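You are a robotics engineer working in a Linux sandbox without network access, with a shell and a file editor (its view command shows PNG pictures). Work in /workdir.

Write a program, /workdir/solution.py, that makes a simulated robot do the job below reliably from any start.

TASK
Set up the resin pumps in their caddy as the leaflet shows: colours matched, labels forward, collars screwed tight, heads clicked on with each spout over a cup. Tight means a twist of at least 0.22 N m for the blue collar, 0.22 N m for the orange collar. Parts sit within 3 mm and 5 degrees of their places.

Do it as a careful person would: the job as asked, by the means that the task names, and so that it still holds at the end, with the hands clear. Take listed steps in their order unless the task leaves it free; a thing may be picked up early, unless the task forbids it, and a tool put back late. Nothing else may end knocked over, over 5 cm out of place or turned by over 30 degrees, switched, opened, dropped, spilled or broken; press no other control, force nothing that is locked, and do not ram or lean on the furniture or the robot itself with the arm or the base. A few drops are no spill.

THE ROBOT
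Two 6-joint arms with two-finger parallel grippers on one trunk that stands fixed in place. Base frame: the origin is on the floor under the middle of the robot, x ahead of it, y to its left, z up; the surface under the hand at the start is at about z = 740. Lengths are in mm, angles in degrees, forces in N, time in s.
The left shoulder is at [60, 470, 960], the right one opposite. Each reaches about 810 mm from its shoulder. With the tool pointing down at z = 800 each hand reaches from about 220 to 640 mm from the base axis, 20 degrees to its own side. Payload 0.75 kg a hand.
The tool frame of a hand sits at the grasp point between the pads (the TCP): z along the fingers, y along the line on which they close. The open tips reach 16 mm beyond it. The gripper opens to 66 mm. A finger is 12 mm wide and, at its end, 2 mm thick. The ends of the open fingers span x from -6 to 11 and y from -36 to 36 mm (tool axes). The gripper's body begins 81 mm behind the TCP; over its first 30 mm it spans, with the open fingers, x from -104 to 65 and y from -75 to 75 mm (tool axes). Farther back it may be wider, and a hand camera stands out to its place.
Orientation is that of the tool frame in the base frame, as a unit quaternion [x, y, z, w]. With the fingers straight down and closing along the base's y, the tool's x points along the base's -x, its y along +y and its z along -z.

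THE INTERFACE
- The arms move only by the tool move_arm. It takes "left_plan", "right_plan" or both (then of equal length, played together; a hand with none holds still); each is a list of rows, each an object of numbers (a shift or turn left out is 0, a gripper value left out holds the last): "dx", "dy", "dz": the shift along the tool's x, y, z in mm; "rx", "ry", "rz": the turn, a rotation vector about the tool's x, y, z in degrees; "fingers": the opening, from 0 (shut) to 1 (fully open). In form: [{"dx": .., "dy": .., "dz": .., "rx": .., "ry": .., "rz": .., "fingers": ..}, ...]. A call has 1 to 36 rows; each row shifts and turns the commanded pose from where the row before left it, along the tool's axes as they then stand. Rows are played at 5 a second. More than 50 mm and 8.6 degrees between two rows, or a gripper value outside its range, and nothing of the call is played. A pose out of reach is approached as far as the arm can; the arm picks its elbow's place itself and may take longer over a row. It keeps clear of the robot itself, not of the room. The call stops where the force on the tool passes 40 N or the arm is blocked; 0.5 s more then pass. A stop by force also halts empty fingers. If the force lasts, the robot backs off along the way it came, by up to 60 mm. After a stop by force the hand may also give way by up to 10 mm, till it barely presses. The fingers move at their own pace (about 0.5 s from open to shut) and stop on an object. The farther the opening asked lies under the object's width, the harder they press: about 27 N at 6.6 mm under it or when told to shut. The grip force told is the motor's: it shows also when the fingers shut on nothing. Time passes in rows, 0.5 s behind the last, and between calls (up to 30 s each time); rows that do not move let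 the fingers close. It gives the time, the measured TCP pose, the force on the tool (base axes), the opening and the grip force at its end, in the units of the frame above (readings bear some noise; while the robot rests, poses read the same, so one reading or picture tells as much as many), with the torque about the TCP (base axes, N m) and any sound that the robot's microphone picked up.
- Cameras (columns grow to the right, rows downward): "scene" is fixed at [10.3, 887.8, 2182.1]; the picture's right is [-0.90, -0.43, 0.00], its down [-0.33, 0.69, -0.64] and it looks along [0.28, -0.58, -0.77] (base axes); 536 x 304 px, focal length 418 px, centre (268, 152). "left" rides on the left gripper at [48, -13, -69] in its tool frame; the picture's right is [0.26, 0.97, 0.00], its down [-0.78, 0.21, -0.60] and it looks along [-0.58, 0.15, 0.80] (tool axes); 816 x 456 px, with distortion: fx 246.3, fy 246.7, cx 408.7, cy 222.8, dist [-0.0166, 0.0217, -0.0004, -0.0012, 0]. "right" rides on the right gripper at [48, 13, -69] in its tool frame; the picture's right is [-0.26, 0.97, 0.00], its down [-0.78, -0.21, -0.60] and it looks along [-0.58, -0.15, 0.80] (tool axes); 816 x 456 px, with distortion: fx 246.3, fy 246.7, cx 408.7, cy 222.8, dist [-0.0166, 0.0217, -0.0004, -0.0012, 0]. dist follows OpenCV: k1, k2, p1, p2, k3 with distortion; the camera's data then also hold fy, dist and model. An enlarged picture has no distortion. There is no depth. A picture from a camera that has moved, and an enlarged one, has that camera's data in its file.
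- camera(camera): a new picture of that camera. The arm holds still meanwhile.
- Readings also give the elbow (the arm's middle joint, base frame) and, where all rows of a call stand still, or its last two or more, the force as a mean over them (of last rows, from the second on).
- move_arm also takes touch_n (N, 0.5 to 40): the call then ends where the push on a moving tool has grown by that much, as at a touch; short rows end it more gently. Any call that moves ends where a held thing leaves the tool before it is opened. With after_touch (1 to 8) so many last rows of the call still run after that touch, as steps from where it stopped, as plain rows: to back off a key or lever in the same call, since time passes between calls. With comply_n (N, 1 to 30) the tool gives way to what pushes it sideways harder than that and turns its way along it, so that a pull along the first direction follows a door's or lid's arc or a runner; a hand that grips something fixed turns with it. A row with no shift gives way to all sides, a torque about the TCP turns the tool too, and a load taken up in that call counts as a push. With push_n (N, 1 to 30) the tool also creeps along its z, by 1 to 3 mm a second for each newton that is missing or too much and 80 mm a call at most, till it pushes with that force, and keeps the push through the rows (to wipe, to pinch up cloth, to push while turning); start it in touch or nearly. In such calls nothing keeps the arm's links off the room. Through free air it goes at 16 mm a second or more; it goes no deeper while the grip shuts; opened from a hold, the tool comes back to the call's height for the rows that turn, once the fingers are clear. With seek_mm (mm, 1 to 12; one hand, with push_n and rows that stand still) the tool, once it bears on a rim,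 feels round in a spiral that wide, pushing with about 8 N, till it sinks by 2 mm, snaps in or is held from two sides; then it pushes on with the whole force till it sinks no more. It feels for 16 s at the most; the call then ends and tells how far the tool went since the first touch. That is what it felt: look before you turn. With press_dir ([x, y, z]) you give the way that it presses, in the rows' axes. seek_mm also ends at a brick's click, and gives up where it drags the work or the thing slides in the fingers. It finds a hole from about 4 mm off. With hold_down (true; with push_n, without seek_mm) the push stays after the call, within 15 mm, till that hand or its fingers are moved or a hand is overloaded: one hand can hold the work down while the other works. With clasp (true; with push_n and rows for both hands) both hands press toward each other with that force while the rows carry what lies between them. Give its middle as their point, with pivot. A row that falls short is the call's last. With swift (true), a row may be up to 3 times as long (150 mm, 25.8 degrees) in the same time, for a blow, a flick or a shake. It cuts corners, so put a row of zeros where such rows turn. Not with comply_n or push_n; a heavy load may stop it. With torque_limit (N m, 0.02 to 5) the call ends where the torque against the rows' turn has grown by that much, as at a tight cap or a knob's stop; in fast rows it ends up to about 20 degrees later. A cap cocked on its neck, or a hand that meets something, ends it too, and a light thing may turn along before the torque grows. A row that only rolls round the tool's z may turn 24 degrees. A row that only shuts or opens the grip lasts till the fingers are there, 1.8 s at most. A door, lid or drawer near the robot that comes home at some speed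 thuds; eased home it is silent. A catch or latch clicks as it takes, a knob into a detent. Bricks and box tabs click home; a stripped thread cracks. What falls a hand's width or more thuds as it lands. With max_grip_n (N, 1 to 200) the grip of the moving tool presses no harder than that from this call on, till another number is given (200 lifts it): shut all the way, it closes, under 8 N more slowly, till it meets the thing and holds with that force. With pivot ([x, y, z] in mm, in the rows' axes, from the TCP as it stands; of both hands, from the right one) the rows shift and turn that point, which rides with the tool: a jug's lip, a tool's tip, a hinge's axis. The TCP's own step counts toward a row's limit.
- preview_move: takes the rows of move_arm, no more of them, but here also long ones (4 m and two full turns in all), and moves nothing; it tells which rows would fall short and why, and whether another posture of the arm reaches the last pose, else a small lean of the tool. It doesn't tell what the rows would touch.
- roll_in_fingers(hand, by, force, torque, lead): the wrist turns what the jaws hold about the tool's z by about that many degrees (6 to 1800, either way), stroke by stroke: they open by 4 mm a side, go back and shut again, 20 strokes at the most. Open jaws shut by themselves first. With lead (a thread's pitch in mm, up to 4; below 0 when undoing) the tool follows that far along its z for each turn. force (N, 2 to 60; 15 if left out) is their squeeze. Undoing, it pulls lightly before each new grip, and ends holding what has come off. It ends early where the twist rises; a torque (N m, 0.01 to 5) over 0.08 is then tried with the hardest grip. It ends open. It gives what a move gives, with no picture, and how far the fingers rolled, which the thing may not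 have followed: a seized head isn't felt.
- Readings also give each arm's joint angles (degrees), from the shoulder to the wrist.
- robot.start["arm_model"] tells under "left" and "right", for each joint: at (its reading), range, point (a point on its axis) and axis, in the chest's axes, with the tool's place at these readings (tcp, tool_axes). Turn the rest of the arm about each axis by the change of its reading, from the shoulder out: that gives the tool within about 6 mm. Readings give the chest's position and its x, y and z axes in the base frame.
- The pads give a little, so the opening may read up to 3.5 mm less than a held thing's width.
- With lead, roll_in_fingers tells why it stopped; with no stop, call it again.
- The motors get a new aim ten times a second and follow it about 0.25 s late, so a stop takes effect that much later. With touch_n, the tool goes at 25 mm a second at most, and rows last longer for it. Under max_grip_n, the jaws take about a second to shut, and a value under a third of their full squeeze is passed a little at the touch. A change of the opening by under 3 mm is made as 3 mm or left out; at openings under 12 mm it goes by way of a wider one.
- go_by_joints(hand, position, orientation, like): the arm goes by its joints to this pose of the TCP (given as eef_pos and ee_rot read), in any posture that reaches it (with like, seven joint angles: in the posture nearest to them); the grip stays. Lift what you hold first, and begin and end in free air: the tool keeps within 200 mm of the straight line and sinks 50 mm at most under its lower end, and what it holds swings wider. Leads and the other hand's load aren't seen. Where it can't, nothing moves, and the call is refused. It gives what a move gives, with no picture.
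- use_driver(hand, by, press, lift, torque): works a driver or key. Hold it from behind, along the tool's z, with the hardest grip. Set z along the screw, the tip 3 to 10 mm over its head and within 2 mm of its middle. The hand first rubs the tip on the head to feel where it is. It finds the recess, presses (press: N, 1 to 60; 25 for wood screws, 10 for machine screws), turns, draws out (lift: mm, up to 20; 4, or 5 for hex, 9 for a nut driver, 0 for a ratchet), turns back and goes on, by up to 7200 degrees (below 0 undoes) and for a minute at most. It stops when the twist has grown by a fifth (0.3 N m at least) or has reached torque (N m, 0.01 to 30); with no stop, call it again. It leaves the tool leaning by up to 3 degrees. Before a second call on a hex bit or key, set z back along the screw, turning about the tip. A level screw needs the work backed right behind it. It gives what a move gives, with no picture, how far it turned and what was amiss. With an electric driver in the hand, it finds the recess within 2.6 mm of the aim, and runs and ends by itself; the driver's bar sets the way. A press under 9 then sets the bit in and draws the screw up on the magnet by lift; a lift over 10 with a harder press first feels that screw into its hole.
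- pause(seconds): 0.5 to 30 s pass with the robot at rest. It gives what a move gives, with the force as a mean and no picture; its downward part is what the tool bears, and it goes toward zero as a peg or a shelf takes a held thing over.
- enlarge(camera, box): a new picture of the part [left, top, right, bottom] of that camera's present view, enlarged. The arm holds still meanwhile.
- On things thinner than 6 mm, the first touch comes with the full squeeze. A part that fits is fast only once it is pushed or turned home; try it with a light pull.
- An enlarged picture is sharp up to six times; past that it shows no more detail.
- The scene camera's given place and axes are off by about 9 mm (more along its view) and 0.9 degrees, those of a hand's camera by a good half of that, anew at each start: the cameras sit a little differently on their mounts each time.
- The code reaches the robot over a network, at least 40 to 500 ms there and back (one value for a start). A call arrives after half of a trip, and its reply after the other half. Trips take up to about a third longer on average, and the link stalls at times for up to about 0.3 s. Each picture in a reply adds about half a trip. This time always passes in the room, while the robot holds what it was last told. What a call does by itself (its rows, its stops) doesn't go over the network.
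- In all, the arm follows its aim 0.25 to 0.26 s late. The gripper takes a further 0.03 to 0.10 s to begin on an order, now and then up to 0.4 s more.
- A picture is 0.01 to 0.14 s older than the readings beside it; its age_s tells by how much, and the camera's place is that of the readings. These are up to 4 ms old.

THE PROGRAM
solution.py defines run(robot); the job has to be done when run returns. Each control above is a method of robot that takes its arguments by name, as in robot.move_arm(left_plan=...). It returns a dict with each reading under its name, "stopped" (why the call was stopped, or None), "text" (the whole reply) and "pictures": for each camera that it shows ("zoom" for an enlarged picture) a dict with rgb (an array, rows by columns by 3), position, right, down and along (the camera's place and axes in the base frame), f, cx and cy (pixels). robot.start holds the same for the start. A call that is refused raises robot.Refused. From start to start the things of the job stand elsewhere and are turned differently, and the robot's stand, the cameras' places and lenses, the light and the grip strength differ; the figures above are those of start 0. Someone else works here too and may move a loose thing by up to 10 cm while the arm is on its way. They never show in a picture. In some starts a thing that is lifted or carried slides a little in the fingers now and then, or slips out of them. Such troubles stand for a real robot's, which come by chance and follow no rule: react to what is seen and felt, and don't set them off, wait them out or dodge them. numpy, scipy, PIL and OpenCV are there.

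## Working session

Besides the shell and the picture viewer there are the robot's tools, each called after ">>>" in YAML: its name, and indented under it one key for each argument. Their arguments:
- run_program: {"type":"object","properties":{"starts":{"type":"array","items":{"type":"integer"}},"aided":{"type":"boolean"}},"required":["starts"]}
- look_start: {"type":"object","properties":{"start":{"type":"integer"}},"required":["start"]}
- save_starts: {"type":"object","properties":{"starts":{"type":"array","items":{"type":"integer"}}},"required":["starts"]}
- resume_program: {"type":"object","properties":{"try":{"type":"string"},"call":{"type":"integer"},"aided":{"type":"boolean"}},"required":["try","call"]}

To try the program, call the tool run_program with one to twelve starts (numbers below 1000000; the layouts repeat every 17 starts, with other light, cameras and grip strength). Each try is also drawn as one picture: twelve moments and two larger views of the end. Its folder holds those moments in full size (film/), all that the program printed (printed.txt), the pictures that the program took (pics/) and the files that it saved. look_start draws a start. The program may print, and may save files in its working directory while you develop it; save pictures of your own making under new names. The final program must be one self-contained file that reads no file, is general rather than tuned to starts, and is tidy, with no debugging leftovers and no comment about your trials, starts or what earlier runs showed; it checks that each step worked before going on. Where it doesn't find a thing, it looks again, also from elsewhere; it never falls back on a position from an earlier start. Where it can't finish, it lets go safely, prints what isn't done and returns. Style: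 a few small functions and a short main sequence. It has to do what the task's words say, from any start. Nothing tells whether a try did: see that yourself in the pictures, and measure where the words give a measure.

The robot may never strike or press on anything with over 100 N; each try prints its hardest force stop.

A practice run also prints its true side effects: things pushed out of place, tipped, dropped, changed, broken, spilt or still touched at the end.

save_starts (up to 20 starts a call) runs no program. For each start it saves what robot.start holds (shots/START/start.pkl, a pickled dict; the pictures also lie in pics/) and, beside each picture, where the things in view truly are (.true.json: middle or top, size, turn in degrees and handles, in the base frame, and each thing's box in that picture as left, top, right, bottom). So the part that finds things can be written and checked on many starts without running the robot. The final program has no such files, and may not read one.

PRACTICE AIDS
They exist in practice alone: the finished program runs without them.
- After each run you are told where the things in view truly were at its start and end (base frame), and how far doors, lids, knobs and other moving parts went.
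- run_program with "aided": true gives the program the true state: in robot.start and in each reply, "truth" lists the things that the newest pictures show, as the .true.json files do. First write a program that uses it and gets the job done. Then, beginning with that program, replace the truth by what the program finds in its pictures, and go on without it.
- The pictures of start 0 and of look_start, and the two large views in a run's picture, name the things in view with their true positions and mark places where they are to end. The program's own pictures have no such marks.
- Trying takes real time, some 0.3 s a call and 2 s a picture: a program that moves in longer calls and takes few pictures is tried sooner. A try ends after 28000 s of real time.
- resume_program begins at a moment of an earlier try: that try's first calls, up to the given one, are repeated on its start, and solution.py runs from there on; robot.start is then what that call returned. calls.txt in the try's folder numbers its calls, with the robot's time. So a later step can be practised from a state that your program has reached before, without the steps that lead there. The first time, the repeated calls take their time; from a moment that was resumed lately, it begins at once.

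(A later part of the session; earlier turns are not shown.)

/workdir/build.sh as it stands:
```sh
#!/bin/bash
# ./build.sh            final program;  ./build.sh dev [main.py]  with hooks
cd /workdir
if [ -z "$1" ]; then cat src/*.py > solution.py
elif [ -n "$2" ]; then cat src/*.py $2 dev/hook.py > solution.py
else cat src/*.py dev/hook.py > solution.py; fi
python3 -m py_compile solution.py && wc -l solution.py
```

```bash
cd /workdir && dev/brief 060; dev/lg 060_start6801 4 45 | cut -c1-140 | head -90
```

```text
060_start6801 [5] replan blue bottle  8; [5] replan blue bottle  0; [5] replan blue bottle  -4; [5] >> draw_out blue bottle; [18] replan blue bottle  8; [42] !! set_down the blue bottle cannot be set down as it is held; calls 115 drags -1
[4] left 19 [612.0, 69.0, 876.0] F [-14.4, 10.9, -0.4] w 65.8 
[5] PIC 2 left f 711
[5] blue bottle q 0.92 seen 1.00 chi 1 [-5.9 2.9 -0.1] tilt 90/90 yaw -44/-44
[5] SITS blue bottle [234.3 11.3 90. 135.6]
[5] >> plan_transfer blue bottle 8
[5] << plan none
[5] >> plan_transfer blue bottle 0
[5] << plan none
[5] >> plan_transfer blue bottle -4
[5] << plan none
[5] >> draw_out blue bottle
[6] left 19 [274.5, 478.4, 1001.0] F [6.1, -0.8, 1.8] w 65.8 
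[7] right 22 [574.0, -13.9, 798.2] F [-5.8, -6.6, 5.4] w 65.8 
[8] right 5 [572.6, -11.9, 805.1] F [8.0, 8.8, -7.1] w 65.8 
[9] PIC 3 right f 671
[9] blue bottle q 0.85 seen 0.93 chi 4 [-5.8 2.5 0.1] tilt 90/90 yaw -44/-44
[10] right 6 [585.5, -2.9, 792.5] F [-6.9, -8.0, 6.0] w 65.8 
[11] PIC 4 right f 629
[11] blue bottle q 0.72 seen 0.94 chi 1 [-5.8 2.5 0.1] tilt 90/90 yaw -44/-44
[12] right 5 [603.8, 4.1, 779.5] F [-8.2, -9.1, 6.0] w 65.8 
[13] right 2 {'max_grip_n': 200} [605.1, 4.4, 781.4] F [-7.0, -7.9, 7.4] w 59.4 
[14] right 13 [565.1, -53.0, 776.4] F [7.7, 6.9, -7.6] w 58.5 
[14] >> let_go right 66.0
[15] right 2 [565.8, -54.9, 776.3] F [5.6, 4.4, -8.4] w 66.1 
[16] right 6 [533.9, -71.6, 803.1] F [9.0, 5.6, -6.4] w 66.1 
[16] >> locate blue bottle 1
[17] right 22 [578.6, -75.7, 864.4] F [-12.3, -7.7, 0.4] w 66.1 
[18] PIC 5 right f 474
[18] blue bottle q 0.93 seen 1.00 chi 0 [-6.9 1.4 -0.3] tilt 90/90 yaw -47/-48
[18] SITS blue bottle [185.2 11.2 90.1 132.3]
[18] >> plan_transfer blue bottle 8
[18] << plan 12.4 right w56.0 h270 lean-130 at[0. 0. 55.] w27.4 h330 lean-40 at[5.6 -3.2 126.7] [390.5 -105.6 756.1] cpu 2.0
[18] >> pick_up blue bottle 
[19] right 9 [593.7, -48.7, 805.8] F [-10.1, -7.3, 2.7] w 66.1 
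[20] PIC 6 right f 343
[20] blue bottle q 0.92 seen 1.00 chi 1 [-7.1 1.3 -0.4] tilt 90/90 yaw -47/-48
[21] right 4 [603.3, -39.8, 790.5] F [-11.7, -8.9, 2.8] w 66.1 
[22] PIC 7 right f 297
[22] blue bottle q 0.90 seen 1.00 chi 1 [-6.8 1.4 -0.3] tilt 90/90 yaw -48/-48
[23] right 5 [614.2, -29.4, 771.2] F [-14.0, -11.3, 3.2] w 66.1 
[24] right 2 {'max_grip_n': 200} [614.3, -28.9, 771.3] F [-6.2, -6.7, 3.5] w 55.7 
[25] right 9 [611.9, -30.7, 805.6] F [16.3, 11.1, -9.8] w 55.7 
[26] PIC 8 right f 245
[26] blue bottle q 0.87 seen 1.00 chi 0 [-6.5 1.7 -0.4] tilt 91/91 yaw -48/-48
[26] >> hand_over right 27.4
[27] right 24 [307.4, 12.1, 1053.3] F [11.2, 8.7, -7.7] w 55.7 
[28] PIC 9 right f 245
[28] blue bottle q 0.83 seen 0.91 chi 6 [-6.7 2.4 -1.7] tilt 29/29 yaw 56/56
[29] left 15 [330.8, 61.5, 1150.7] F [-8.4, 7.8, -4.8] w 47.9 
[30] left 3 [328.8, 60.3, 1156.8] F [-7.6, 6.5, -5.4] w 47.9 
[31] PIC 10 left f 659
[31] blue bottle q 0.94 seen 0.92 chi 5 [-6.8 1.8 -1.1] tilt 29/29 yaw 56/56
[32] left 5 [322.0, 44.7, 1147.4] F [1.7, -0.5, 3.0] w 47.9 
[33] PIC 11 left f 608
[33] blue bottle q 0.97 seen 0.92 chi 2 [-7. 1.5 -0.6] tilt 29/29 yaw 56/56
[34] left 5 [310.1, 28.5, 1128.7] F [2.4, -1.5, 3.1] w 47.9 
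[35] left 2 {'max_grip_n': 200} [310.2, 28.0, 1128.6] F [3.4, -2.5, 5.8] w 27.4 
[35] >> let_go right 66.0
[36] right 2 [305.7, 11.5, 1060.6] F [7.6, 6.6, -5.1] w 65.8 
[37] right 6 [342.9, -14.3, 1052.4] F [-11.8, -7.8, 0.9] w 65.8 
[38] PIC 12 left f 472
[38] blue bottle q 0.93 seen 0.74 chi 0 [-6.8 1.4 -1.2] tilt 28/28 yaw 56/56
[39] right 18 [276.9, -487.3, 1001.2] F [3.9, 0.5, 2.7] w 65.8 
[39] >> set_down left 
[40] left 36 [385.1, -93.0, 991.4] F [-4.1, 9.7, -0.2] w 26.3 
[41] left 7 [386.8, -113.0, 932.5] F [-5.8, 14.8, 0.7] w 26.3 
[42] PIC 13 left f 468
[42] blue bottle q 0.85 seen 0.79 chi 0 [-6.2 1.9 -0.5] tilt 36/36 yaw 169/169
[42] << refit 1
[42] !! set_down the blue bottle cannot be set down as it is held
[42] !! install the blue bottle cannot be set down as it is held
[42] >> recover
[43] left 7 [386.1, -112.1, 977.1] F [2.9, -5.2, -2.6] w 26.3 
[43] >> set_down left 
[44] left 17 [266.5, 210.4, 900.0] F [-4.3, 7.3, 0.0] w 26.3 
[45] PIC 14 left f 486
[45] blue bottle q 0.78 seen 0.80 chi 4 [-8.2 1.4 -0.2] tilt 1/2 yaw -150/-150
```

```bash
cd /workdir && rm -rf /tmp/src_060 && cp -r src /tmp/src_060 && ./build.sh && cp solution.py /tmp/solution_060.py && ./build.sh dev
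```

```text
2482 solution.py
2602 solution.py
```

>>> run_program:
  starts: [6812,6813,6814,6815,6816,8500,8501,8502,8503,8504,8505,8506]
  aided: true

```text
start 6812: the program ran to its end; ended at 1418 s after 779 calls; force stops 0; side effects: none; picture: runs/061_start6812/film.png
truly, at the start (base frame, mm): pump caddy middle [535.0, -36.0, 760.0], turned -26.0 degrees; square resin bottle middle [582.0, 136.0, 812.0], turned -72.0 degrees; blue pump middle [616.0, -315.0, 830.0], turned -90.0 degrees; dosing cup middle [378.0, 155.0, 756.0], turned 98.0 degrees; square hardener bottle middle [642.0, 384.0, 768.0], turned -25.0 degrees; orange pump middle [616.0, -235.0, 830.0], turned -90.0 degrees; dosing cup middle [500.0, 252.0, 769.0], turned 73.0 degrees; blue collar middle [551.0, -210.0, 757.0], turned -90.0 degrees; blue pump head middle [513.0, -260.0, 771.0], turned 90.0 degrees; orange collar middle [460.0, -204.0, 757.0], turned -122.0 degrees; orange pump head middle [525.0, -361.0, 753.0], turned 148.0 degrees; pump board middle [541.0, -275.0, 806.0], turned -90.0 degrees
truly, at the end (base frame, mm): pump caddy middle [324.0, -82.0, 760.0], turned -178.0 degrees; square resin bottle middle [380.0, -109.0, 820.0], turned -180.0 degrees; dosing cup middle [377.0, -45.0, 777.0], turned -174.0 degrees; square hardener bottle middle [270.0, -111.0, 820.0], turned -178.0 degrees; dosing cup middle [268.0, -49.0, 777.0], turned 26.0 degrees; blue collar middle [380.0, -109.0, 880.0], turned -123.0 degrees; blue pump head middle [378.0, -83.0, 921.0], turned -176.0 degrees; orange collar middle [270.0, -111.0, 880.0], turned -142.0 degrees; orange pump head middle [269.0, -86.0, 921.0], turned -176.0 degrees; pump board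 middle [538.0, -285.0, 806.0], turned -87.0 degrees; bottle board middle [518.0, 200.0, 744.0], turned -90.0 degrees
All done.

start 6813: the program ran to its end; ended at 1465 s after 796 calls; force stops 0; side effects: none; picture: runs/061_start6813/film.png
truly, at the start (base frame, mm): pump caddy middle [541.0, -92.0, 760.0], turned -98.0 degrees; square resin bottle middle [488.0, 94.0, 812.0], turned 40.0 degrees; blue pump middle [595.0, -388.0, 830.0], turned -89.0 degrees; dosing cup middle [541.0, 197.0, 769.0], turned -46.0 degrees; square hardener bottle middle [626.0, 258.0, 812.0], turned 126.0 degrees; orange pump middle [593.0, -308.0, 830.0], turned -89.0 degrees; dosing cup middle [390.0, 258.0, 756.0], turned -87.0 degrees; blue collar middle [399.0, -403.0, 754.0], turned 63.0 degrees; blue pump head middle [477.0, -346.0, 758.0], turned 170.0 degrees; orange collar middle [454.0, -263.0, 757.0], turned 99.0 degrees; orange pump head middle [561.0, -456.0, 755.0], turned 54.0 degrees; pump board middle [519.0, -350.0, 806.0], turned -89.0 degrees
truly, at the end (base frame, mm): pump caddy middle [344.0, -95.0, 760.0], turned -177.0 degrees; square resin bottle middle [401.0, -120.0, 820.0], turned -178.0 degrees; dosing cup middle [396.0, -59.0, 777.0], turned -60.0 degrees; square hardener bottle middle [291.0, -125.0, 820.0], turned -177.0 degrees; dosing cup middle [289.0, -66.0, 777.0], turned 27.0 degrees; blue collar middle [401.0, -120.0, 880.0], turned 179.0 degrees; blue pump head middle [398.0, -93.0, 921.0], turned -175.0 degrees; orange collar middle [291.0, -125.0, 880.0], turned 44.0 degrees; orange pump head middle [289.0, -99.0, 921.0], turned -176.0 degrees; pump board middle [519.0, -350.0, 806.0], turned -89.0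 degrees
All done.

start 6814: the program ran to its end; ended at 1461 s after 866 calls; force stops 0; side effects: none; picture: runs/061_start6814/film.png
truly, at the start (base frame, mm): pump caddy middle [564.0, -98.0, 760.0], turned -110.0 degrees; square resin bottle middle [593.0, 119.0, 812.0], turned -13.0 degrees; blue pump middle [605.0, -387.0, 830.0], turned -81.0 degrees; dosing cup middle [407.0, 82.0, 769.0], turned -62.0 degrees; square hardener bottle middle [604.0, 245.0, 812.0], turned 53.0 degrees; orange pump middle [593.0, -308.0, 830.0], turned -81.0 degrees; dosing cup middle [499.0, 251.0, 769.0], turned 75.0 degrees; blue collar middle [544.0, -366.0, 757.0], turned 169.0 degrees; blue pump head middle [619.0, -442.0, 753.0], turned 125.0 degrees; orange collar middle [456.0, -304.0, 757.0], turned -81.0 degrees; orange pump head middle [463.0, -448.0, 758.0], turned -112.0 degrees; pump board middle [525.0, -359.0, 806.0], turned -81.0 degrees; bottle board middle [505.0, 155.0, 744.0], turned -88.0 degrees
truly, at the end (base frame, mm): pump caddy middle [329.0, -84.0, 760.0], turned -175.0 degrees; square resin bottle middle [387.0, -106.0, 820.0], turned -175.0 degrees; dosing cup middle [383.0, -45.0, 777.0], turned -65.0 degrees; square hardener bottle middle [278.0, -116.0, 820.0], turned -175.0 degrees; dosing cup middle [273.0, -55.0, 777.0], turned -12.0 degrees; blue collar middle [387.0, -106.0, 880.0], turned 149.0 degrees; blue pump head middle [386.0, -81.0, 921.0], turned -175.0 degrees; orange collar middle [278.0, -116.0, 880.0], turned -87.0 degrees; orange pump head middle [276.0, -90.0, 921.0], turned -175.0 degrees; pump board middle [525.0, -359.0, 806.0], turned -81.0 degrees
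All done.

start 6815: the program ran to its end; ended at 1470 s after 801 calls; force stops 1, the hardest at 43 N; side effects: none; picture: runs/061_start6815/film.png
truly, at the start (base frame, mm): pump caddy middle [517.0, -94.0, 760.0], turned -91.0 degrees; square resin bottle middle [668.0, 106.0, 791.0], turned -91.0 degrees; blue pump middle [603.0, -383.0, 830.0], turned -90.0 degrees; dosing cup middle [484.0, 243.0, 769.0], turned -18.0 degrees; square hardener bottle middle [614.0, 188.0, 812.0], turned -86.0 degrees; orange pump middle [602.0, -303.0, 830.0], turned -90.0 degrees; dosing cup middle [531.0, 63.0, 769.0], turned -89.0 degrees; blue collar middle [635.0, -234.0, 753.0], turned -159.0 degrees; blue pump head middle [357.0, -311.0, 752.0], turned 144.0 degrees; orange collar middle [592.0, -436.0, 757.0], turned 109.0 degrees; orange pump head middle [505.0, -456.0, 752.0], turned 31.0 degrees; pump board middle [528.0, -343.0, 806.0], turned -90.0 degrees
truly, at the end (base frame, mm): pump caddy middle [327.0, -75.0, 760.0], turned -179.0 degrees; square resin bottle middle [382.0, -102.0, 820.0], turned -179.0 degrees; dosing cup middle [272.0, -44.0, 777.0], turned -70.0 degrees; square hardener bottle middle [272.0, -104.0, 820.0], turned -180.0 degrees; dosing cup middle [381.0, -40.0, 777.0], turned -96.0 degrees; blue collar middle [382.0, -102.0, 880.0], turned -34.0 degrees; blue pump head middle [382.0, -76.0, 921.0], turned -180.0 degrees; orange collar middle [272.0, -104.0, 880.0], turned 77.0 degrees; orange pump head middle [272.0, -77.0, 921.0], turned -180.0 degrees; pump board middle [534.0, -347.0, 806.0], turned -86.0 degrees
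the orange collar has slid in the fingers
All done.

start 6816: the program ran to its end; ended at 1641 s after 837 calls; force stops 0; side effects: none; picture: runs/061_start6816/film.png
truly, at the start (base frame, mm): pump caddy middle [503.0, -78.0, 760.0], turned 170.0 degrees; square resin bottle middle [496.0, 193.0, 812.0], turned -126.0 degrees; blue pump middle [624.0, -395.0, 830.0], turned -92.0 degrees; dosing cup middle [516.0, 83.0, 769.0], turned -123.0 degrees; square hardener bottle middle [590.0, 238.0, 812.0], turned -140.0 degrees; orange pump middle [626.0, -315.0, 830.0], turned -92.0 degrees; dosing cup middle [384.0, 135.0, 756.0], turned -75.0 degrees; blue collar middle [559.0, -343.0, 757.0], turned -42.0 degrees; blue pump head middle [391.0, -250.0, 752.0], turned -18.0 degrees; orange collar middle [432.0, -375.0, 754.0], turned -140.0 degrees; orange pump head middle [510.0, -446.0, 754.0], turned 43.0 degrees; pump board middle [550.0, -353.0, 806.0], turned -92.0 degrees; bottle board middle [525.0, 152.0, 744.0], turned -92.0 degrees
truly, at the end (base frame, mm): pump caddy middle [332.0, -69.0, 760.0], turned 173.0 degrees; square resin bottle middle [384.0, -103.0, 820.0], turned 173.0 degrees; dosing cup middle [280.0, -29.0, 777.0], turned -162.0 degrees; square hardener bottle middle [274.0, -91.0, 820.0], turned 173.0 degrees; dosing cup middle [391.0, -42.0, 777.0], turned -37.0 degrees; blue collar middle [384.0, -103.0, 880.0], turned -107.0 degrees; blue pump head middle [386.0, -78.0, 921.0], turned 173.0 degrees; orange collar middle [274.0, -91.0, 880.0], turned -20.0 degrees; orange pump head middle [278.0, -64.0, 921.0], turned 172.0 degrees; pump board middle [550.0, -353.0, 806.0], turned -91.0 degrees
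the orange bottle has slipped out of the fingers
All done.

start 8500: the program ran to its end; ended at 1509 s after 771 calls; force stops 0; side effects: none; picture: runs/061_start8500/film.png
truly, at the start (base frame, mm): pump caddy middle [482.0, -96.0, 760.0], turned -165.0 degrees; square resin bottle middle [627.0, 120.0, 812.0], turned -43.0 degrees; blue pump middle [621.0, -404.0, 830.0], turned -87.0 degrees; dosing cup middle [490.0, 148.0, 769.0], turned -107.0 degrees; square hardener bottle middle [512.0, 238.0, 812.0], turned -83.0 degrees; orange pump middle [616.0, -324.0, 830.0], turned -87.0 degrees; dosing cup middle [399.0, 272.0, 756.0], turned 65.0 degrees; blue collar middle [421.0, -298.0, 754.0], turned 157.0 degrees; blue pump head middle [514.0, -355.0, 771.0], turned 93.0 degrees; orange collar middle [432.0, -445.0, 755.0], turned 174.0 degrees; orange pump head middle [537.0, -470.0, 753.0], turned -111.0 degrees; bottle board middle [531.0, 173.0, 744.0], turned -97.0 degrees; pump board middle [543.0, -368.0, 806.0], turned -87.0 degrees
truly, at the end (base frame, mm): pump caddy middle [327.0, -68.0, 760.0], turned -179.0 degrees; square resin bottle middle [383.0, -94.0, 820.0], turned -179.0 degrees; blue pump middle [384.0, -94.0, 842.0], turned -36.0 degrees; dosing cup middle [381.0, -33.0, 777.0], turned -172.0 degrees; square hardener bottle middle [273.0, -96.0, 820.0], turned -178.0 degrees; dosing cup middle [272.0, -35.0, 777.0], turned 116.0 degrees; blue collar middle [383.0, -94.0, 880.0], turned 122.0 degrees; blue pump head middle [383.0, -68.0, 921.0], turned -179.0 degrees; orange collar middle [273.0, -96.0, 880.0], turned -36.0 degrees; orange pump head middle [273.0, -70.0, 921.0], turned -179.0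 degrees; pump board middle [542.0, -369.0, 806.0], turned -86.0 degrees
All done.

start 8501: the program ran to its end; ended at 1648 s after 781 calls; force stops 0; side effects: none; picture: runs/061_start8501/film.png
truly, at the start (base frame, mm): pump caddy middle [535.0, -86.0, 760.0], turned -87.0 degrees; square resin bottle middle [691.0, 128.0, 768.0], turned -94.0 degrees; blue pump middle [540.0, -423.0, 830.0], turned -98.0 degrees; dosing cup middle [372.0, 95.0, 756.0], turned 79.0 degrees; square hardener bottle middle [417.0, 208.0, 812.0], turned 36.0 degrees; orange pump middle [551.0, -344.0, 830.0], turned -98.0 degrees; dosing cup middle [494.0, 193.0, 769.0], turned 168.0 degrees; blue collar middle [495.0, -413.0, 757.0], turned -9.0 degrees; blue pump head middle [327.0, -396.0, 753.0], turned -77.0 degrees; orange collar middle [400.0, -319.0, 757.0], turned 132.0 degrees; orange pump head middle [398.0, -522.0, 752.0], turned -107.0 degrees; pump board middle [471.0, -373.0, 806.0], turned -98.0 degrees; bottle board middle [516.0, 150.0, 744.0], turned -91.0 degrees
truly, at the end (base frame, mm): pump caddy middle [342.0, -92.0, 760.0], turned 175.0 degrees; square resin bottle middle [394.0, -124.0, 820.0], turned 175.0 degrees; dosing cup middle [401.0, -63.0, 777.0], turned 123.0 degrees; square hardener bottle middle [285.0, -115.0, 820.0], turned 175.0 degrees; orange pump middle [285.0, -114.0, 842.0], turned -50.0 degrees; dosing cup middle [292.0, -53.0, 777.0], turned 73.0 degrees; blue collar middle [394.0, -124.0, 880.0], turned 111.0 degrees; blue pump head middle [397.0, -98.0, 921.0], turned 174.0 degrees; orange collar middle [285.0, -115.0, 880.0], turned 148.0 degrees; orange pump head middle [287.0, -88.0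, 921.0], turned 174.0 degrees; pump board middle [471.0, -373.0, 806.0], turned -98.0 degrees
All done.

start 8502: the program ran to its end; ended at 1567 s after 782 calls; force stops 0; side effects: none; picture: runs/061_start8502/film.png
truly, at the start (base frame, mm): pump caddy middle [625.0, -94.0, 760.0], turned -103.0 degrees; square resin bottle middle [670.0, 126.0, 812.0], turned 176.0 degrees; blue pump middle [642.0, -388.0, 830.0], turned -93.0 degrees; dosing cup middle [456.0, 58.0, 769.0], turned -93.0 degrees; square hardener bottle middle [610.0, 238.0, 812.0], turned -111.0 degrees; orange pump middle [647.0, -308.0, 830.0], turned -93.0 degrees; dosing cup middle [497.0, 142.0, 769.0], turned 81.0 degrees; blue collar middle [634.0, -446.0, 757.0], turned 133.0 degrees; blue pump head middle [501.0, -327.0, 758.0], turned -123.0 degrees; orange collar middle [458.0, -250.0, 754.0], turned -85.0 degrees; orange pump head middle [558.0, -413.0, 758.0], turned 108.0 degrees; bottle board middle [562.0, 154.0, 744.0], turned -90.0 degrees; pump board middle [570.0, -343.0, 806.0], turned -93.0 degrees
truly, at the end (base frame, mm): pump caddy middle [331.0, -74.0, 760.0], turned -179.0 degrees; square resin bottle middle [386.0, -101.0, 820.0], turned -180.0 degrees; blue pump middle [387.0, -100.0, 842.0], turned -31.0 degrees; dosing cup middle [386.0, -41.0, 777.0], turned -153.0 degrees; square hardener bottle middle [276.0, -102.0, 820.0], turned 180.0 degrees; orange pump middle [276.0, -102.0, 842.0], turned -73.0 degrees; dosing cup middle [276.0, -42.0, 777.0], turned -12.0 degrees; blue collar middle [386.0, -101.0, 880.0], turned -83.0 degrees; blue pump head middle [387.0, -74.0, 921.0], turned 180.0 degrees; orange collar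 middle [276.0, -102.0, 880.0], turned -158.0 degrees; orange pump head middle [276.0, -76.0, 921.0], turned 180.0 degrees; pump board middle [569.0, -343.0, 806.0], turned -93.0 degrees
All done.

start 8503: the program ran to its end; ended at 1621 s after 862 calls; force stops 0; side effects: none; picture: runs/061_start8503/film.png
truly, at the start (base frame, mm): pump caddy middle [537.0, -101.0, 760.0], turned -89.0 degrees; square resin bottle middle [479.0, 187.0, 812.0], turned 87.0 degrees; blue pump middle [598.0, -381.0, 830.0], turned -86.0 degrees; dosing cup middle [462.0, 64.0, 769.0], turned -40.0 degrees; square hardener bottle middle [619.0, 232.0, 812.0], turned 50.0 degrees; orange pump middle [594.0, -301.0, 830.0], turned -86.0 degrees; dosing cup middle [371.0, 195.0, 756.0], turned 50.0 degrees; blue collar middle [421.0, -449.0, 754.0], turned -71.0 degrees; blue pump head middle [501.0, -381.0, 760.0], turned -71.0 degrees; orange collar middle [514.0, -271.0, 757.0], turned -67.0 degrees; orange pump head middle [496.0, -408.0, 771.0], turned 94.0 degrees; pump board middle [521.0, -346.0, 806.0], turned -86.0 degrees; bottle board middle [507.0, 154.0, 744.0], turned -97.0 degrees
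truly, at the end (base frame, mm): pump caddy middle [335.0, -77.0, 760.0], turned 176.0 degrees; square resin bottle middle [388.0, -109.0, 820.0], turned 175.0 degrees; dosing cup middle [394.0, -47.0, 777.0], turned -92.0 degrees; square hardener bottle middle [278.0, -101.0, 820.0], turned 175.0 degrees; orange pump middle [277.0, -101.0, 842.0], turned -68.0 degrees; dosing cup middle [284.0, -40.0, 777.0], turned 78.0 degrees; blue collar middle [388.0, -109.0, 880.0], turned -146.0 degrees; blue pump head middle [390.0, -83.0, 921.0], turned 175.0 degrees; orange collar middle [278.0, -101.0, 880.0], turned -144.0 degrees; orange pump head middle [280.0, -75.0, 921.0], turned 175.0 degrees; pump board middle [521.0, -345.0, 806.0], turned -87.0 degrees
the caddy is not where it was
All done.

start 8504: the program ran to its end; ended at 1822 s after 903 calls; force stops 1, the hardest at 40 N; side effects: none; picture: runs/061_start8504/film.png
truly, at the start (base frame, mm): pump caddy middle [536.0, -50.0, 760.0], turned -10.0 degrees; square resin bottle middle [586.0, 122.0, 812.0], turned 122.0 degrees; blue pump middle [621.0, -330.0, 830.0], turned -85.0 degrees; dosing cup middle [423.0, 140.0, 769.0], turned 19.0 degrees; square hardener bottle middle [529.0, 219.0, 812.0], turned -13.0 degrees; orange pump middle [614.0, -250.0, 830.0], turned -85.0 degrees; dosing cup middle [435.0, 273.0, 769.0], turned -27.0 degrees; blue collar middle [562.0, -188.0, 755.0], turned -146.0 degrees; blue pump head middle [491.0, -297.0, 758.0], turned 94.0 degrees; orange collar middle [420.0, -234.0, 755.0], turned -176.0 degrees; orange pump head middle [519.0, -359.0, 771.0], turned 95.0 degrees; pump board middle [542.0, -296.0, 806.0], turned -85.0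 degrees; bottle board middle [512.0, 212.0, 744.0], turned -102.0 degrees
truly, at the end (base frame, mm): pump caddy middle [313.0, -57.0, 760.0], turned 179.0 degrees; square resin bottle middle [368.0, -85.0, 820.0], turned 179.0 degrees; dosing cup middle [368.0, -24.0, 777.0], turned -37.0 degrees; square hardener bottle middle [257.0, -84.0, 820.0], turned 178.0 degrees; orange pump middle [258.0, -84.0, 842.0], turned -78.0 degrees; dosing cup middle [257.0, -24.0, 777.0], turned -72.0 degrees; blue collar middle [368.0, -85.0, 880.0], turned -78.0 degrees; blue pump head middle [369.0, -60.0, 921.0], turned 177.0 degrees; orange collar middle [257.0, -84.0, 880.0], turned -6.0 degrees; orange pump head middle [258.0, -58.0, 921.0], turned 179.0 degrees; pump board middle [542.0, -297.0, 806.0], turned -85.0 degrees; bottle board middle [512.0, 212.0, 744.0], turned -102.0 degrees
the blue bottle is not where it was
the blue bottle is not where it was
the blue bottle is not where it was
All done.

start 8505: the program ran to its end; ended at 1628 s after 853 calls; force stops 0; side effects: none; picture: runs/061_start8505/film.png
truly, at the start (base frame, mm): pump caddy middle [518.0, -95.0, 760.0], turned -90.0 degrees; square resin bottle middle [664.0, 181.0, 768.0], turned -8.0 degrees; blue pump middle [570.0, -397.0, 830.0], turned -88.0 degrees; dosing cup middle [460.0, 142.0, 769.0], turned 104.0 degrees; square hardener bottle middle [470.0, 252.0, 812.0], turned -117.0 degrees; orange pump middle [568.0, -317.0, 830.0], turned -88.0 degrees; dosing cup middle [563.0, 91.0, 769.0], turned 45.0 degrees; blue collar middle [520.0, -268.0, 757.0], turned -35.0 degrees; blue pump head middle [379.0, -377.0, 752.0], turned 174.0 degrees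; orange collar middle [609.0, -450.0, 754.0], turned 21.0 degrees; orange pump head middle [441.0, -512.0, 752.0], turned -67.0 degrees; bottle board middle [467.0, 161.0, 744.0], turned -71.0 degrees; pump board middle [494.0, -359.0, 806.0], turned -88.0 degrees
truly, at the end (base frame, mm): pump caddy middle [334.0, -74.0, 760.0], turned -180.0 degrees; square resin bottle middle [389.0, -102.0, 820.0], turned 180.0 degrees; blue pump middle [389.0, -102.0, 842.0], turned -68.0 degrees; dosing cup middle [391.0, -41.0, 777.0], turned 86.0 degrees; square hardener bottle middle [279.0, -102.0, 820.0], turned 179.0 degrees; orange pump middle [279.0, -102.0, 842.0], turned -61.0 degrees; dosing cup middle [280.0, -41.0, 777.0], turned 21.0 degrees; blue collar middle [389.0, -102.0, 880.0], turned -43.0 degrees; blue pump head middle [389.0, -76.0, 921.0], turned 179.0 degrees; orange collar middle [279.0, -102.0, 880.0], turned 84.0 degrees; orange pump head middle [279.0, -76.0, 921.0], turned -180.0 degrees; pump board middle [493.0, -359.0, 806.0], turned -88.0 degrees
the caddy is not where it was
the fingers did not get hold of the orange head
the orange head has slid in the fingers
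All done.

start 8506: the program ran to its end; ended at 1632 s after 760 calls; force stops 0; side effects: none; picture: runs/061_start8506/film.png
truly, at the start (base frame, mm): pump caddy middle [576.0, -98.0, 760.0], turned 84.0 degrees; square resin bottle middle [550.0, 118.0, 812.0], turned -60.0 degrees; blue pump middle [595.0, -391.0, 830.0], turned -93.0 degrees; dosing cup middle [451.0, 126.0, 769.0], turned 10.0 degrees; square hardener bottle middle [617.0, 224.0, 812.0], turned -111.0 degrees; orange pump middle [599.0, -311.0, 830.0], turned -93.0 degrees; dosing cup middle [448.0, 220.0, 769.0], turned -8.0 degrees; blue collar middle [535.0, -282.0, 757.0], turned -93.0 degrees; blue pump head middle [501.0, -366.0, 758.0], turned 99.0 degrees; orange collar middle [400.0, -409.0, 754.0], turned -21.0 degrees; orange pump head middle [506.0, -443.0, 755.0], turned -63.0 degrees; bottle board middle [517.0, 140.0, 744.0], turned -92.0 degrees; pump board middle [522.0, -347.0, 806.0], turned -93.0 degrees
truly, at the end (base frame, mm): pump caddy middle [326.0, -79.0, 760.0], turned 178.0 degrees; square resin bottle middle [380.0, -109.0, 820.0], turned 177.0 degrees; blue pump middle [380.0, -108.0, 842.0], turned -45.0 degrees; dosing cup middle [384.0, -48.0, 777.0], turned -75.0 degrees; square hardener bottle middle [270.0, -104.0, 820.0], turned 177.0 degrees; dosing cup middle [274.0, -43.0, 777.0], turned -39.0 degrees; blue collar middle [380.0, -109.0, 880.0], turned -104.0 degrees; blue pump head middle [382.0, -82.0, 921.0], turned 177.0 degrees; orange collar middle [270.0, -104.0, 880.0], turned 90.0 degrees; orange pump head middle [270.0, -78.0, 921.0], turned 178.0 degrees; pump board middle [522.0, -347.0, 806.0], turned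 -93.0 degrees
All done.
```

```bash
cd /workdir && dev/brief 061
```

```text
061_start6812 [624] again orange head  8; calls 779 drags 1
061_start6813 [80] STOP  arm was blocked; the commanded pose is now the measured one; [137] replan blue bottle  8; [251] again orange bottle  8; calls 795 drags 1
061_start6814 [104] LEFT; [189] replan blue bottle  8; [281] replan bottle  8; [314] replan orange bottle  8; calls 863 drags 2
061_start6815 [77] STOP at 43 N; [324] replan blue collar  8; [324] replan blue collar  0; [324] replan blue collar  -4; [324] >> draw_out blue collar; [336] again blue collar  -4; [345] replan blue collar  8; [345] replan blue collar  0; [345] replan blue collar  -4; [459] again orange collar  8; [461] !! pick_up the orange collar has slid in the fingers; calls 800 drags 2
061_start6816 [181] LEFT; [181] !! pick_up the orange bottle has slipped out of the fingers; calls 837 drags 1
061_start8500 [185] replan blue bottle  8; calls 770 drags 1
061_start8501 calls 781 drags 1
061_start8502 [103] LEFT; calls 781 drags 3
061_start8503 [77] !! drag_caddy the caddy is not where it was; [172] replan blue bottle  8; [262] replan bottle  8; [297] replan orange bottle  8; calls 862 drags 2
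061_start8504 [101] STOP at 40 N; [101] !! scan the right arm was stopped: stopped in row 14 (right hand): the force on the tool passed its limit at 40 N (the readings are from after the stop); the commanded pose is now the measured one; [101] STOP at 40 N; [264] !! pick_up the blue bottle is not where it was; [342] replan blue bottle  8; [482] replan blue collar  8; [482] replan blue collar  0; calls 902 drags 1
061_start8505 [77] !! drag_caddy the caddy is not where it was; [93] STOP  arm was blocked; the commanded pose is now the measured one; [626] !! pick_up the fingers did not get hold of the orange head; [660] !! pick_up the orange head has slid in the fingers; calls 853 drags 3
061_start8506 [82] STOP  arm was blocked; the commanded pose is now the measured one; calls 759 drags 2
```

```bash
cd /workdir && W=230 dev/lg 061_start8504 88 112 | head -70; echo ......; W=150 dev/lg 061_start8504 236 310 | grep -v 'fine\|^\[[0-9]*\] \(left\|right\) [0-9] ' | head -120
```

```text
[88] PIC 37 right f 352
[88] caddy q 0.72 seen 0.23 chi 4 [8. 1.6 -0.1] tilt 0/0 yaw -9/-10
[88] rack q 0.93 seen 0.75 chi 14 [11.6 0.3 -0.1] tilt 0/0 yaw -84/-85
[88] >> scan 15
[89] right 13 [257.0, -474.4, 996.1] F [6.2, 0.5, 2.1] w 66.0 
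[90] left 12 [478.3, 407.4, 984.8] F [-7.5, 1.0, -1.5] w 66.0 
[91] PIC 38 left f 366
[91] >> scan 
[92] left 12 [265.4, 479.5, 999.8] F [3.9, -0.2, 1.0] w 66.0 
[93] right 11 [440.7, -310.4, 1002.6] F [-8.4, -2.9, -1.9] w 66.0 
[94] PIC 39 right f 395
[94] caddy q 0.76 seen 0.29 chi 4 [7.8 1.3 -0. ] tilt 0/0 yaw -9/-10
[94] rack q 0.88 seen 0.69 chi 6 [11.5 0.3 -0.1] tilt 0/0 yaw -84/-85
[94] >> scan 
[95] right 11 [257.9, -471.7, 1000.7] F [4.5, 1.3, 2.5] w 66.0 
[96] left 10 [420.7, 360.3, 1012.6] F [-6.8, 1.5, -2.1] w 66.0 
[97] PIC 40 left f 374
[97] >> scan 15
[98] left 10 [265.9, 476.6, 1003.0] F [4.7, -1.2, 1.8] w 66.0 
[99] right 3 [255.6, -501.5, 989.0] F [4.7, -1.4, 2.7] w 66.0 
[100] PIC 41 right f 382
[100] rack q 0.98 seen 0.11 chi 1 [11.5 0.3 -0.1] tilt 0/0 yaw -84/-85
[100] >> scan 15
[101] right 17 [438.0, -513.2, 987.0] F [3.4, -0.1, 1.0] w 66.0 stopped in row 14 (right hand): the force on the tool passed its limit at 40 N (the readings are from after the stop); the commanded pose is now the measured one
[101] !! scan the right arm was stopped: stopped in row 14 (right hand): the force on the tool passed its limit at 40 N (the readings are from after the stop); the commanded pose is now the measured one
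[101] >> scan 45
[102] right 12 [436.5, -151.9, 955.8] F [-5.5, -5.5, -0.6] w 66.0 
[103] PIC 42 right f 365
[103] caddy q 0.95 seen 0.90 chi 0 [7.8 1.2 -0. ] tilt 0/0 yaw -9/-10
[103] rack q 0.83 seen 0.51 chi 14 [11.8 0.5 -0.1] tilt 0/0 yaw -84/-85
[103] >> scan 45
[104] right 6 [401.6, -277.9, 973.3] F [7.2, 4.6, 0.0] w 66.0 
[105] PIC 43 right f 398
[105] rack q 0.87 seen 0.68 chi 2 [11.8 0.4 -0.1] tilt 0/0 yaw -84/-85
[105] >> scan 45
[106] right 9 [257.3, -473.7, 998.6] F [4.4, 0.8, 3.1] w 66.0 
[107] left 8 [327.9, 322.4, 1008.5] F [0.0, 1.6, 3.5] w 66.0 
[108] PIC 44 left f 449
[108] caddy q 0.80 seen 0.84 chi 3 [7.9 1.7 0. ] tilt 0/0 yaw -9/-10
[108] rack q 0.98 seen 0.31 chi 14 [11.8 0.8 -0.1] tilt 0/0 yaw -84/-85
[108] >> scan 45
[109] left 8 [263.7, 476.2, 999.7] F [1.1, -1.0, -4.2] w 66.0 
[110] right 5 [333.1, -475.4, 969.3] F [0.8, 0.4, 3.7] w 66.0 
[111] PIC 45 right f 346
[111] caddy q 0.96 seen 0.12 chi 1 [7.9 1.9 -0. ] tilt 0/0 yaw -9/-10
[111] rack q 0.90 seen 0.56 chi 2 [11.8 0.7 -0.1] tilt 0/0 yaw -84/-85
[111] >> scan 45
[112] right 5 [256.7, -476.0, 996.8] F [-0.1, 0.7, -5.1] w 66.0 
......
[249] << ease_down -0.1
[250] right 13 [258.7, -472.9, 995.9] F [0.1, 0.6, -5.1] w 66.0 
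[250] >> let_go left 47.3
[252] >> locate orange bottle 1
[253] left 19 [258.1, 479.3, 997.9] F [4.9, -0.3, 1.4] w 47.1 
[254] right 12 [269.6, -133.3, 925.5] F [-3.8, -5.8, -0.5] w 66.0 
[255] PIC 98 right f 688
[255] orange bottle q 0.89 seen 0.87 chi 1 [7.9 -1.6 0.6] tilt 0/0 yaw -90/179
[255] SITS orange bottle [1.3 0.4 0.3 -0.1]
[255] >> install bottle
[255] >> locate bottle 1
[256] right 12 [253.4, -473.5, 997.9] F [5.1, 0.2, 2.5] w 66.0 
[257] left 15 [548.5, 168.4, 914.5] F [-8.1, 4.1, 1.6] w 66.0 
[258] PIC 99 left f 692
[258] << refit 0
[259] PIC 100 left f 263
[260] left 12 [575.8, 217.8, 894.6] F [-10.5, 1.7, 1.2] w 66.0 
[261] PIC 101 left f 668
[261] bottle q 0.67 seen 1.00 chi 0 [6.1 1.9 -3.2] tilt 0/0 yaw 32/122
[261] SITS blue bottle [302.2 -10.9 0.4 -57.9]
[261] >> plan_transfer blue bottle 8
[261] << plan 3.9 left w27.4 h240 lean40 at[3.2 5.6 126.7] None [374.9 -86.1 756. ] cpu 1.1
[261] >> pick_up blue bottle 
[262] left 33 [584.8, 156.2, 905.5] F [-10.6, 4.9, -0.1] w 47.1 
[263] PIC 102 left f 528
[263] << refit 0
[264] PIC 103 left f 245
[264] !! pick_up the blue bottle is not where it was
[264] !! install the blue bottle is not where it was
[264] >> recover
[264] >> locate caddy 1
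[265] left 15 [264.4, 479.3, 998.0] F [5.6, -0.6, 2.3] w 47.1 
[266] right 12 [372.3, -135.3, 919.7] F [-7.6, -4.6, -0.7] w 66.0 
[267] PIC 104 right f 522
[267] caddy q 0.91 seen 0.77 chi 1 [7.1 -1.2 0. ] tilt 0/0 yaw 180/179
[267] >> install orange bottle
[267] >> locate orange bottle 1
[269] PIC 105 right f 656
[269] orange bottle q 0.97 seen 0.87 chi 4 [7.9 -1.5 0. ] tilt 0/0 yaw -90/179
[269] SITS orange bottle [0.9 -0.1 0.3 -0.1]
[269] >> install blue bottle
[269] >> locate blue bottle 1
[270] right 12 [257.4, -474.0, 999.6] F [5.4, 1.2, 1.7] w 66.0 
[271] left 15 [550.7, 170.4, 914.7] F [-4.0, 1.8, 1.3] w 66.0 
[272] PIC 106 left f 684
[272] << refit 0
[273] PIC 107 left f 257
[274] left 10 [511.0, 95.3, 907.3] F [-6.8, 9.8, 0.1] w 66.0 
[275] PIC 108 left f 634
[275] << refit 0
[276] PIC 109 left f 286
[277] left 18 [573.8, 212.0, 894.6] F [0.6, -0.7, 1.8] w 66.0 
[278] PIC 110 left f 645
[278] blue bottle q 0.60 seen 1.00 chi 1 [6.1 1.9 -3.2] tilt 0/0 yaw 32/122
[278] SITS blue bottle [302.3 -10.9 0.4 -57.9]
[278] >> plan_transfer blue bottle 8
[278] << plan 5.9 left w27.4 h240 lean40 at[3.2 5.6 126.7] None [375. -86.3 756. ] cpu 1.3
[278] >> pick_up blue bottle 
[279] left 33 [584.8, 156.2, 905.9] F [-7.5, 2.7, 1.0] w 47.1 
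[280] PIC 111 left f 530
[280] << refit 0
[281] PIC 112 left f 245
[281] !! pick_up the blue bottle is not where it was
[281] !! install the blue bottle is not where it was
[281] >> recover
[281] >> locate caddy 1
[282] left 15 [263.7, 477.7, 998.3] F [3.3, -0.7, 0.7] w 47.1 
[283] right 12 [365.9, -136.1, 917.6] F [-6.9, -5.8, -0.1] w 66.0 
[284] PIC 113 right f 517
[284] caddy q 0.92 seen 0.75 chi 1 [7.1 -1.3 0. ] tilt 0/0 yaw 180/179
[284] >> install orange bottle
[284] >> locate orange bottle 1
[286] PIC 114 right f 660
[286] orange bottle q 0.92 seen 0.88 chi 0 [7.9 -1.7 0.1] tilt 0/0 yaw -90/179
[286] SITS orange bottle [0.8 0. 0.3 -0.1]
[286] >> install blue bottle
[286] >> locate blue bottle 1
[287] right 12 [256.2, -472.5, 996.9] F [5.7, 1.4, 2.7] w 66.0 
[288] left 15 [549.0, 176.6, 914.9] F [-8.6, 4.7, 0.8] w 66.0 
[289] PIC 115 left f 665
[289] << refit 0
[290] PIC 116 left f 253
[292] PIC 117 left f 641
[292] << refit 0
[293] PIC 118 left f 280
[294] left 18 [572.1, 213.6, 892.4] F [0.3, 0.1, 2.0] w 66.0 
[295] PIC 119 left f 641
[295] blue bottle q 0.67 seen 1.00 chi 0 [6.1 1.8 -3.2] tilt 0/0 yaw 32/122
[295] SITS blue bottle [302.3 -10.9 0.4 -57.9]
[295] >> plan_transfer blue bottle 8
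[295] << plan 7.9 left w27.4 h240 lean40 at[3.2 5.6 126.7] None [375. -86.4 756. ] cpu 1.1
[295] >> pick_up blue bottle 
[296] left 33 [585.2, 157.5, 906.4] F [-14.1, 5.5, -0.4] w 47.1 
[297] PIC 120 left f 530
[297] blue bottle q 0.60 seen 0.71 chi 2 [6.5 1.7 -3.1] tilt 0/0 yaw 32/122
[299] PIC 121 left f 495
[299] << refit 0
[300] PIC 122 left f 245
[300] !! pick_up the blue bottle is not where it was
[300] !! install the blue bottle is not where it was
[300] >> recover
[300] >> locate caddy 1
[301] left 16 [264.2, 477.5, 1000.3] F [5.5, -0.9, 1.9] w 47.1 
[302] right 12 [369.5, -136.1, 918.3] F [-6.6, -6.0, -0.7] w 66.0 
[303] PIC 123 right f 517
[303] caddy q 0.92 seen 0.77 chi 1 [7.1 -1.3 0. ] tilt 0/0 yaw 180/179
[303] >> install orange bottle
[303] >> locate orange bottle 1
[305] PIC 124 right f 664
[305] orange bottle q 0.93 seen 0.88 chi 0 [7.9 -1.7 0.1] tilt 0/0 yaw -90/179
[305] SITS orange bottle [0.8 -0. 0.3 -0.1]
[305] >> install blue bottle
[305] >> locate blue bottle 1
[306] right 12 [254.1, -473.5, 999.3] F [2.7, 0.6, 1.9] w 66.0 
[307] left 15 [547.7, 176.7, 914.6] F [-9.1, 5.1, 0.1] w 66.0 
[308] PIC 125 left f 662
[308] << refit 0
[309] PIC 126 left f 255
```

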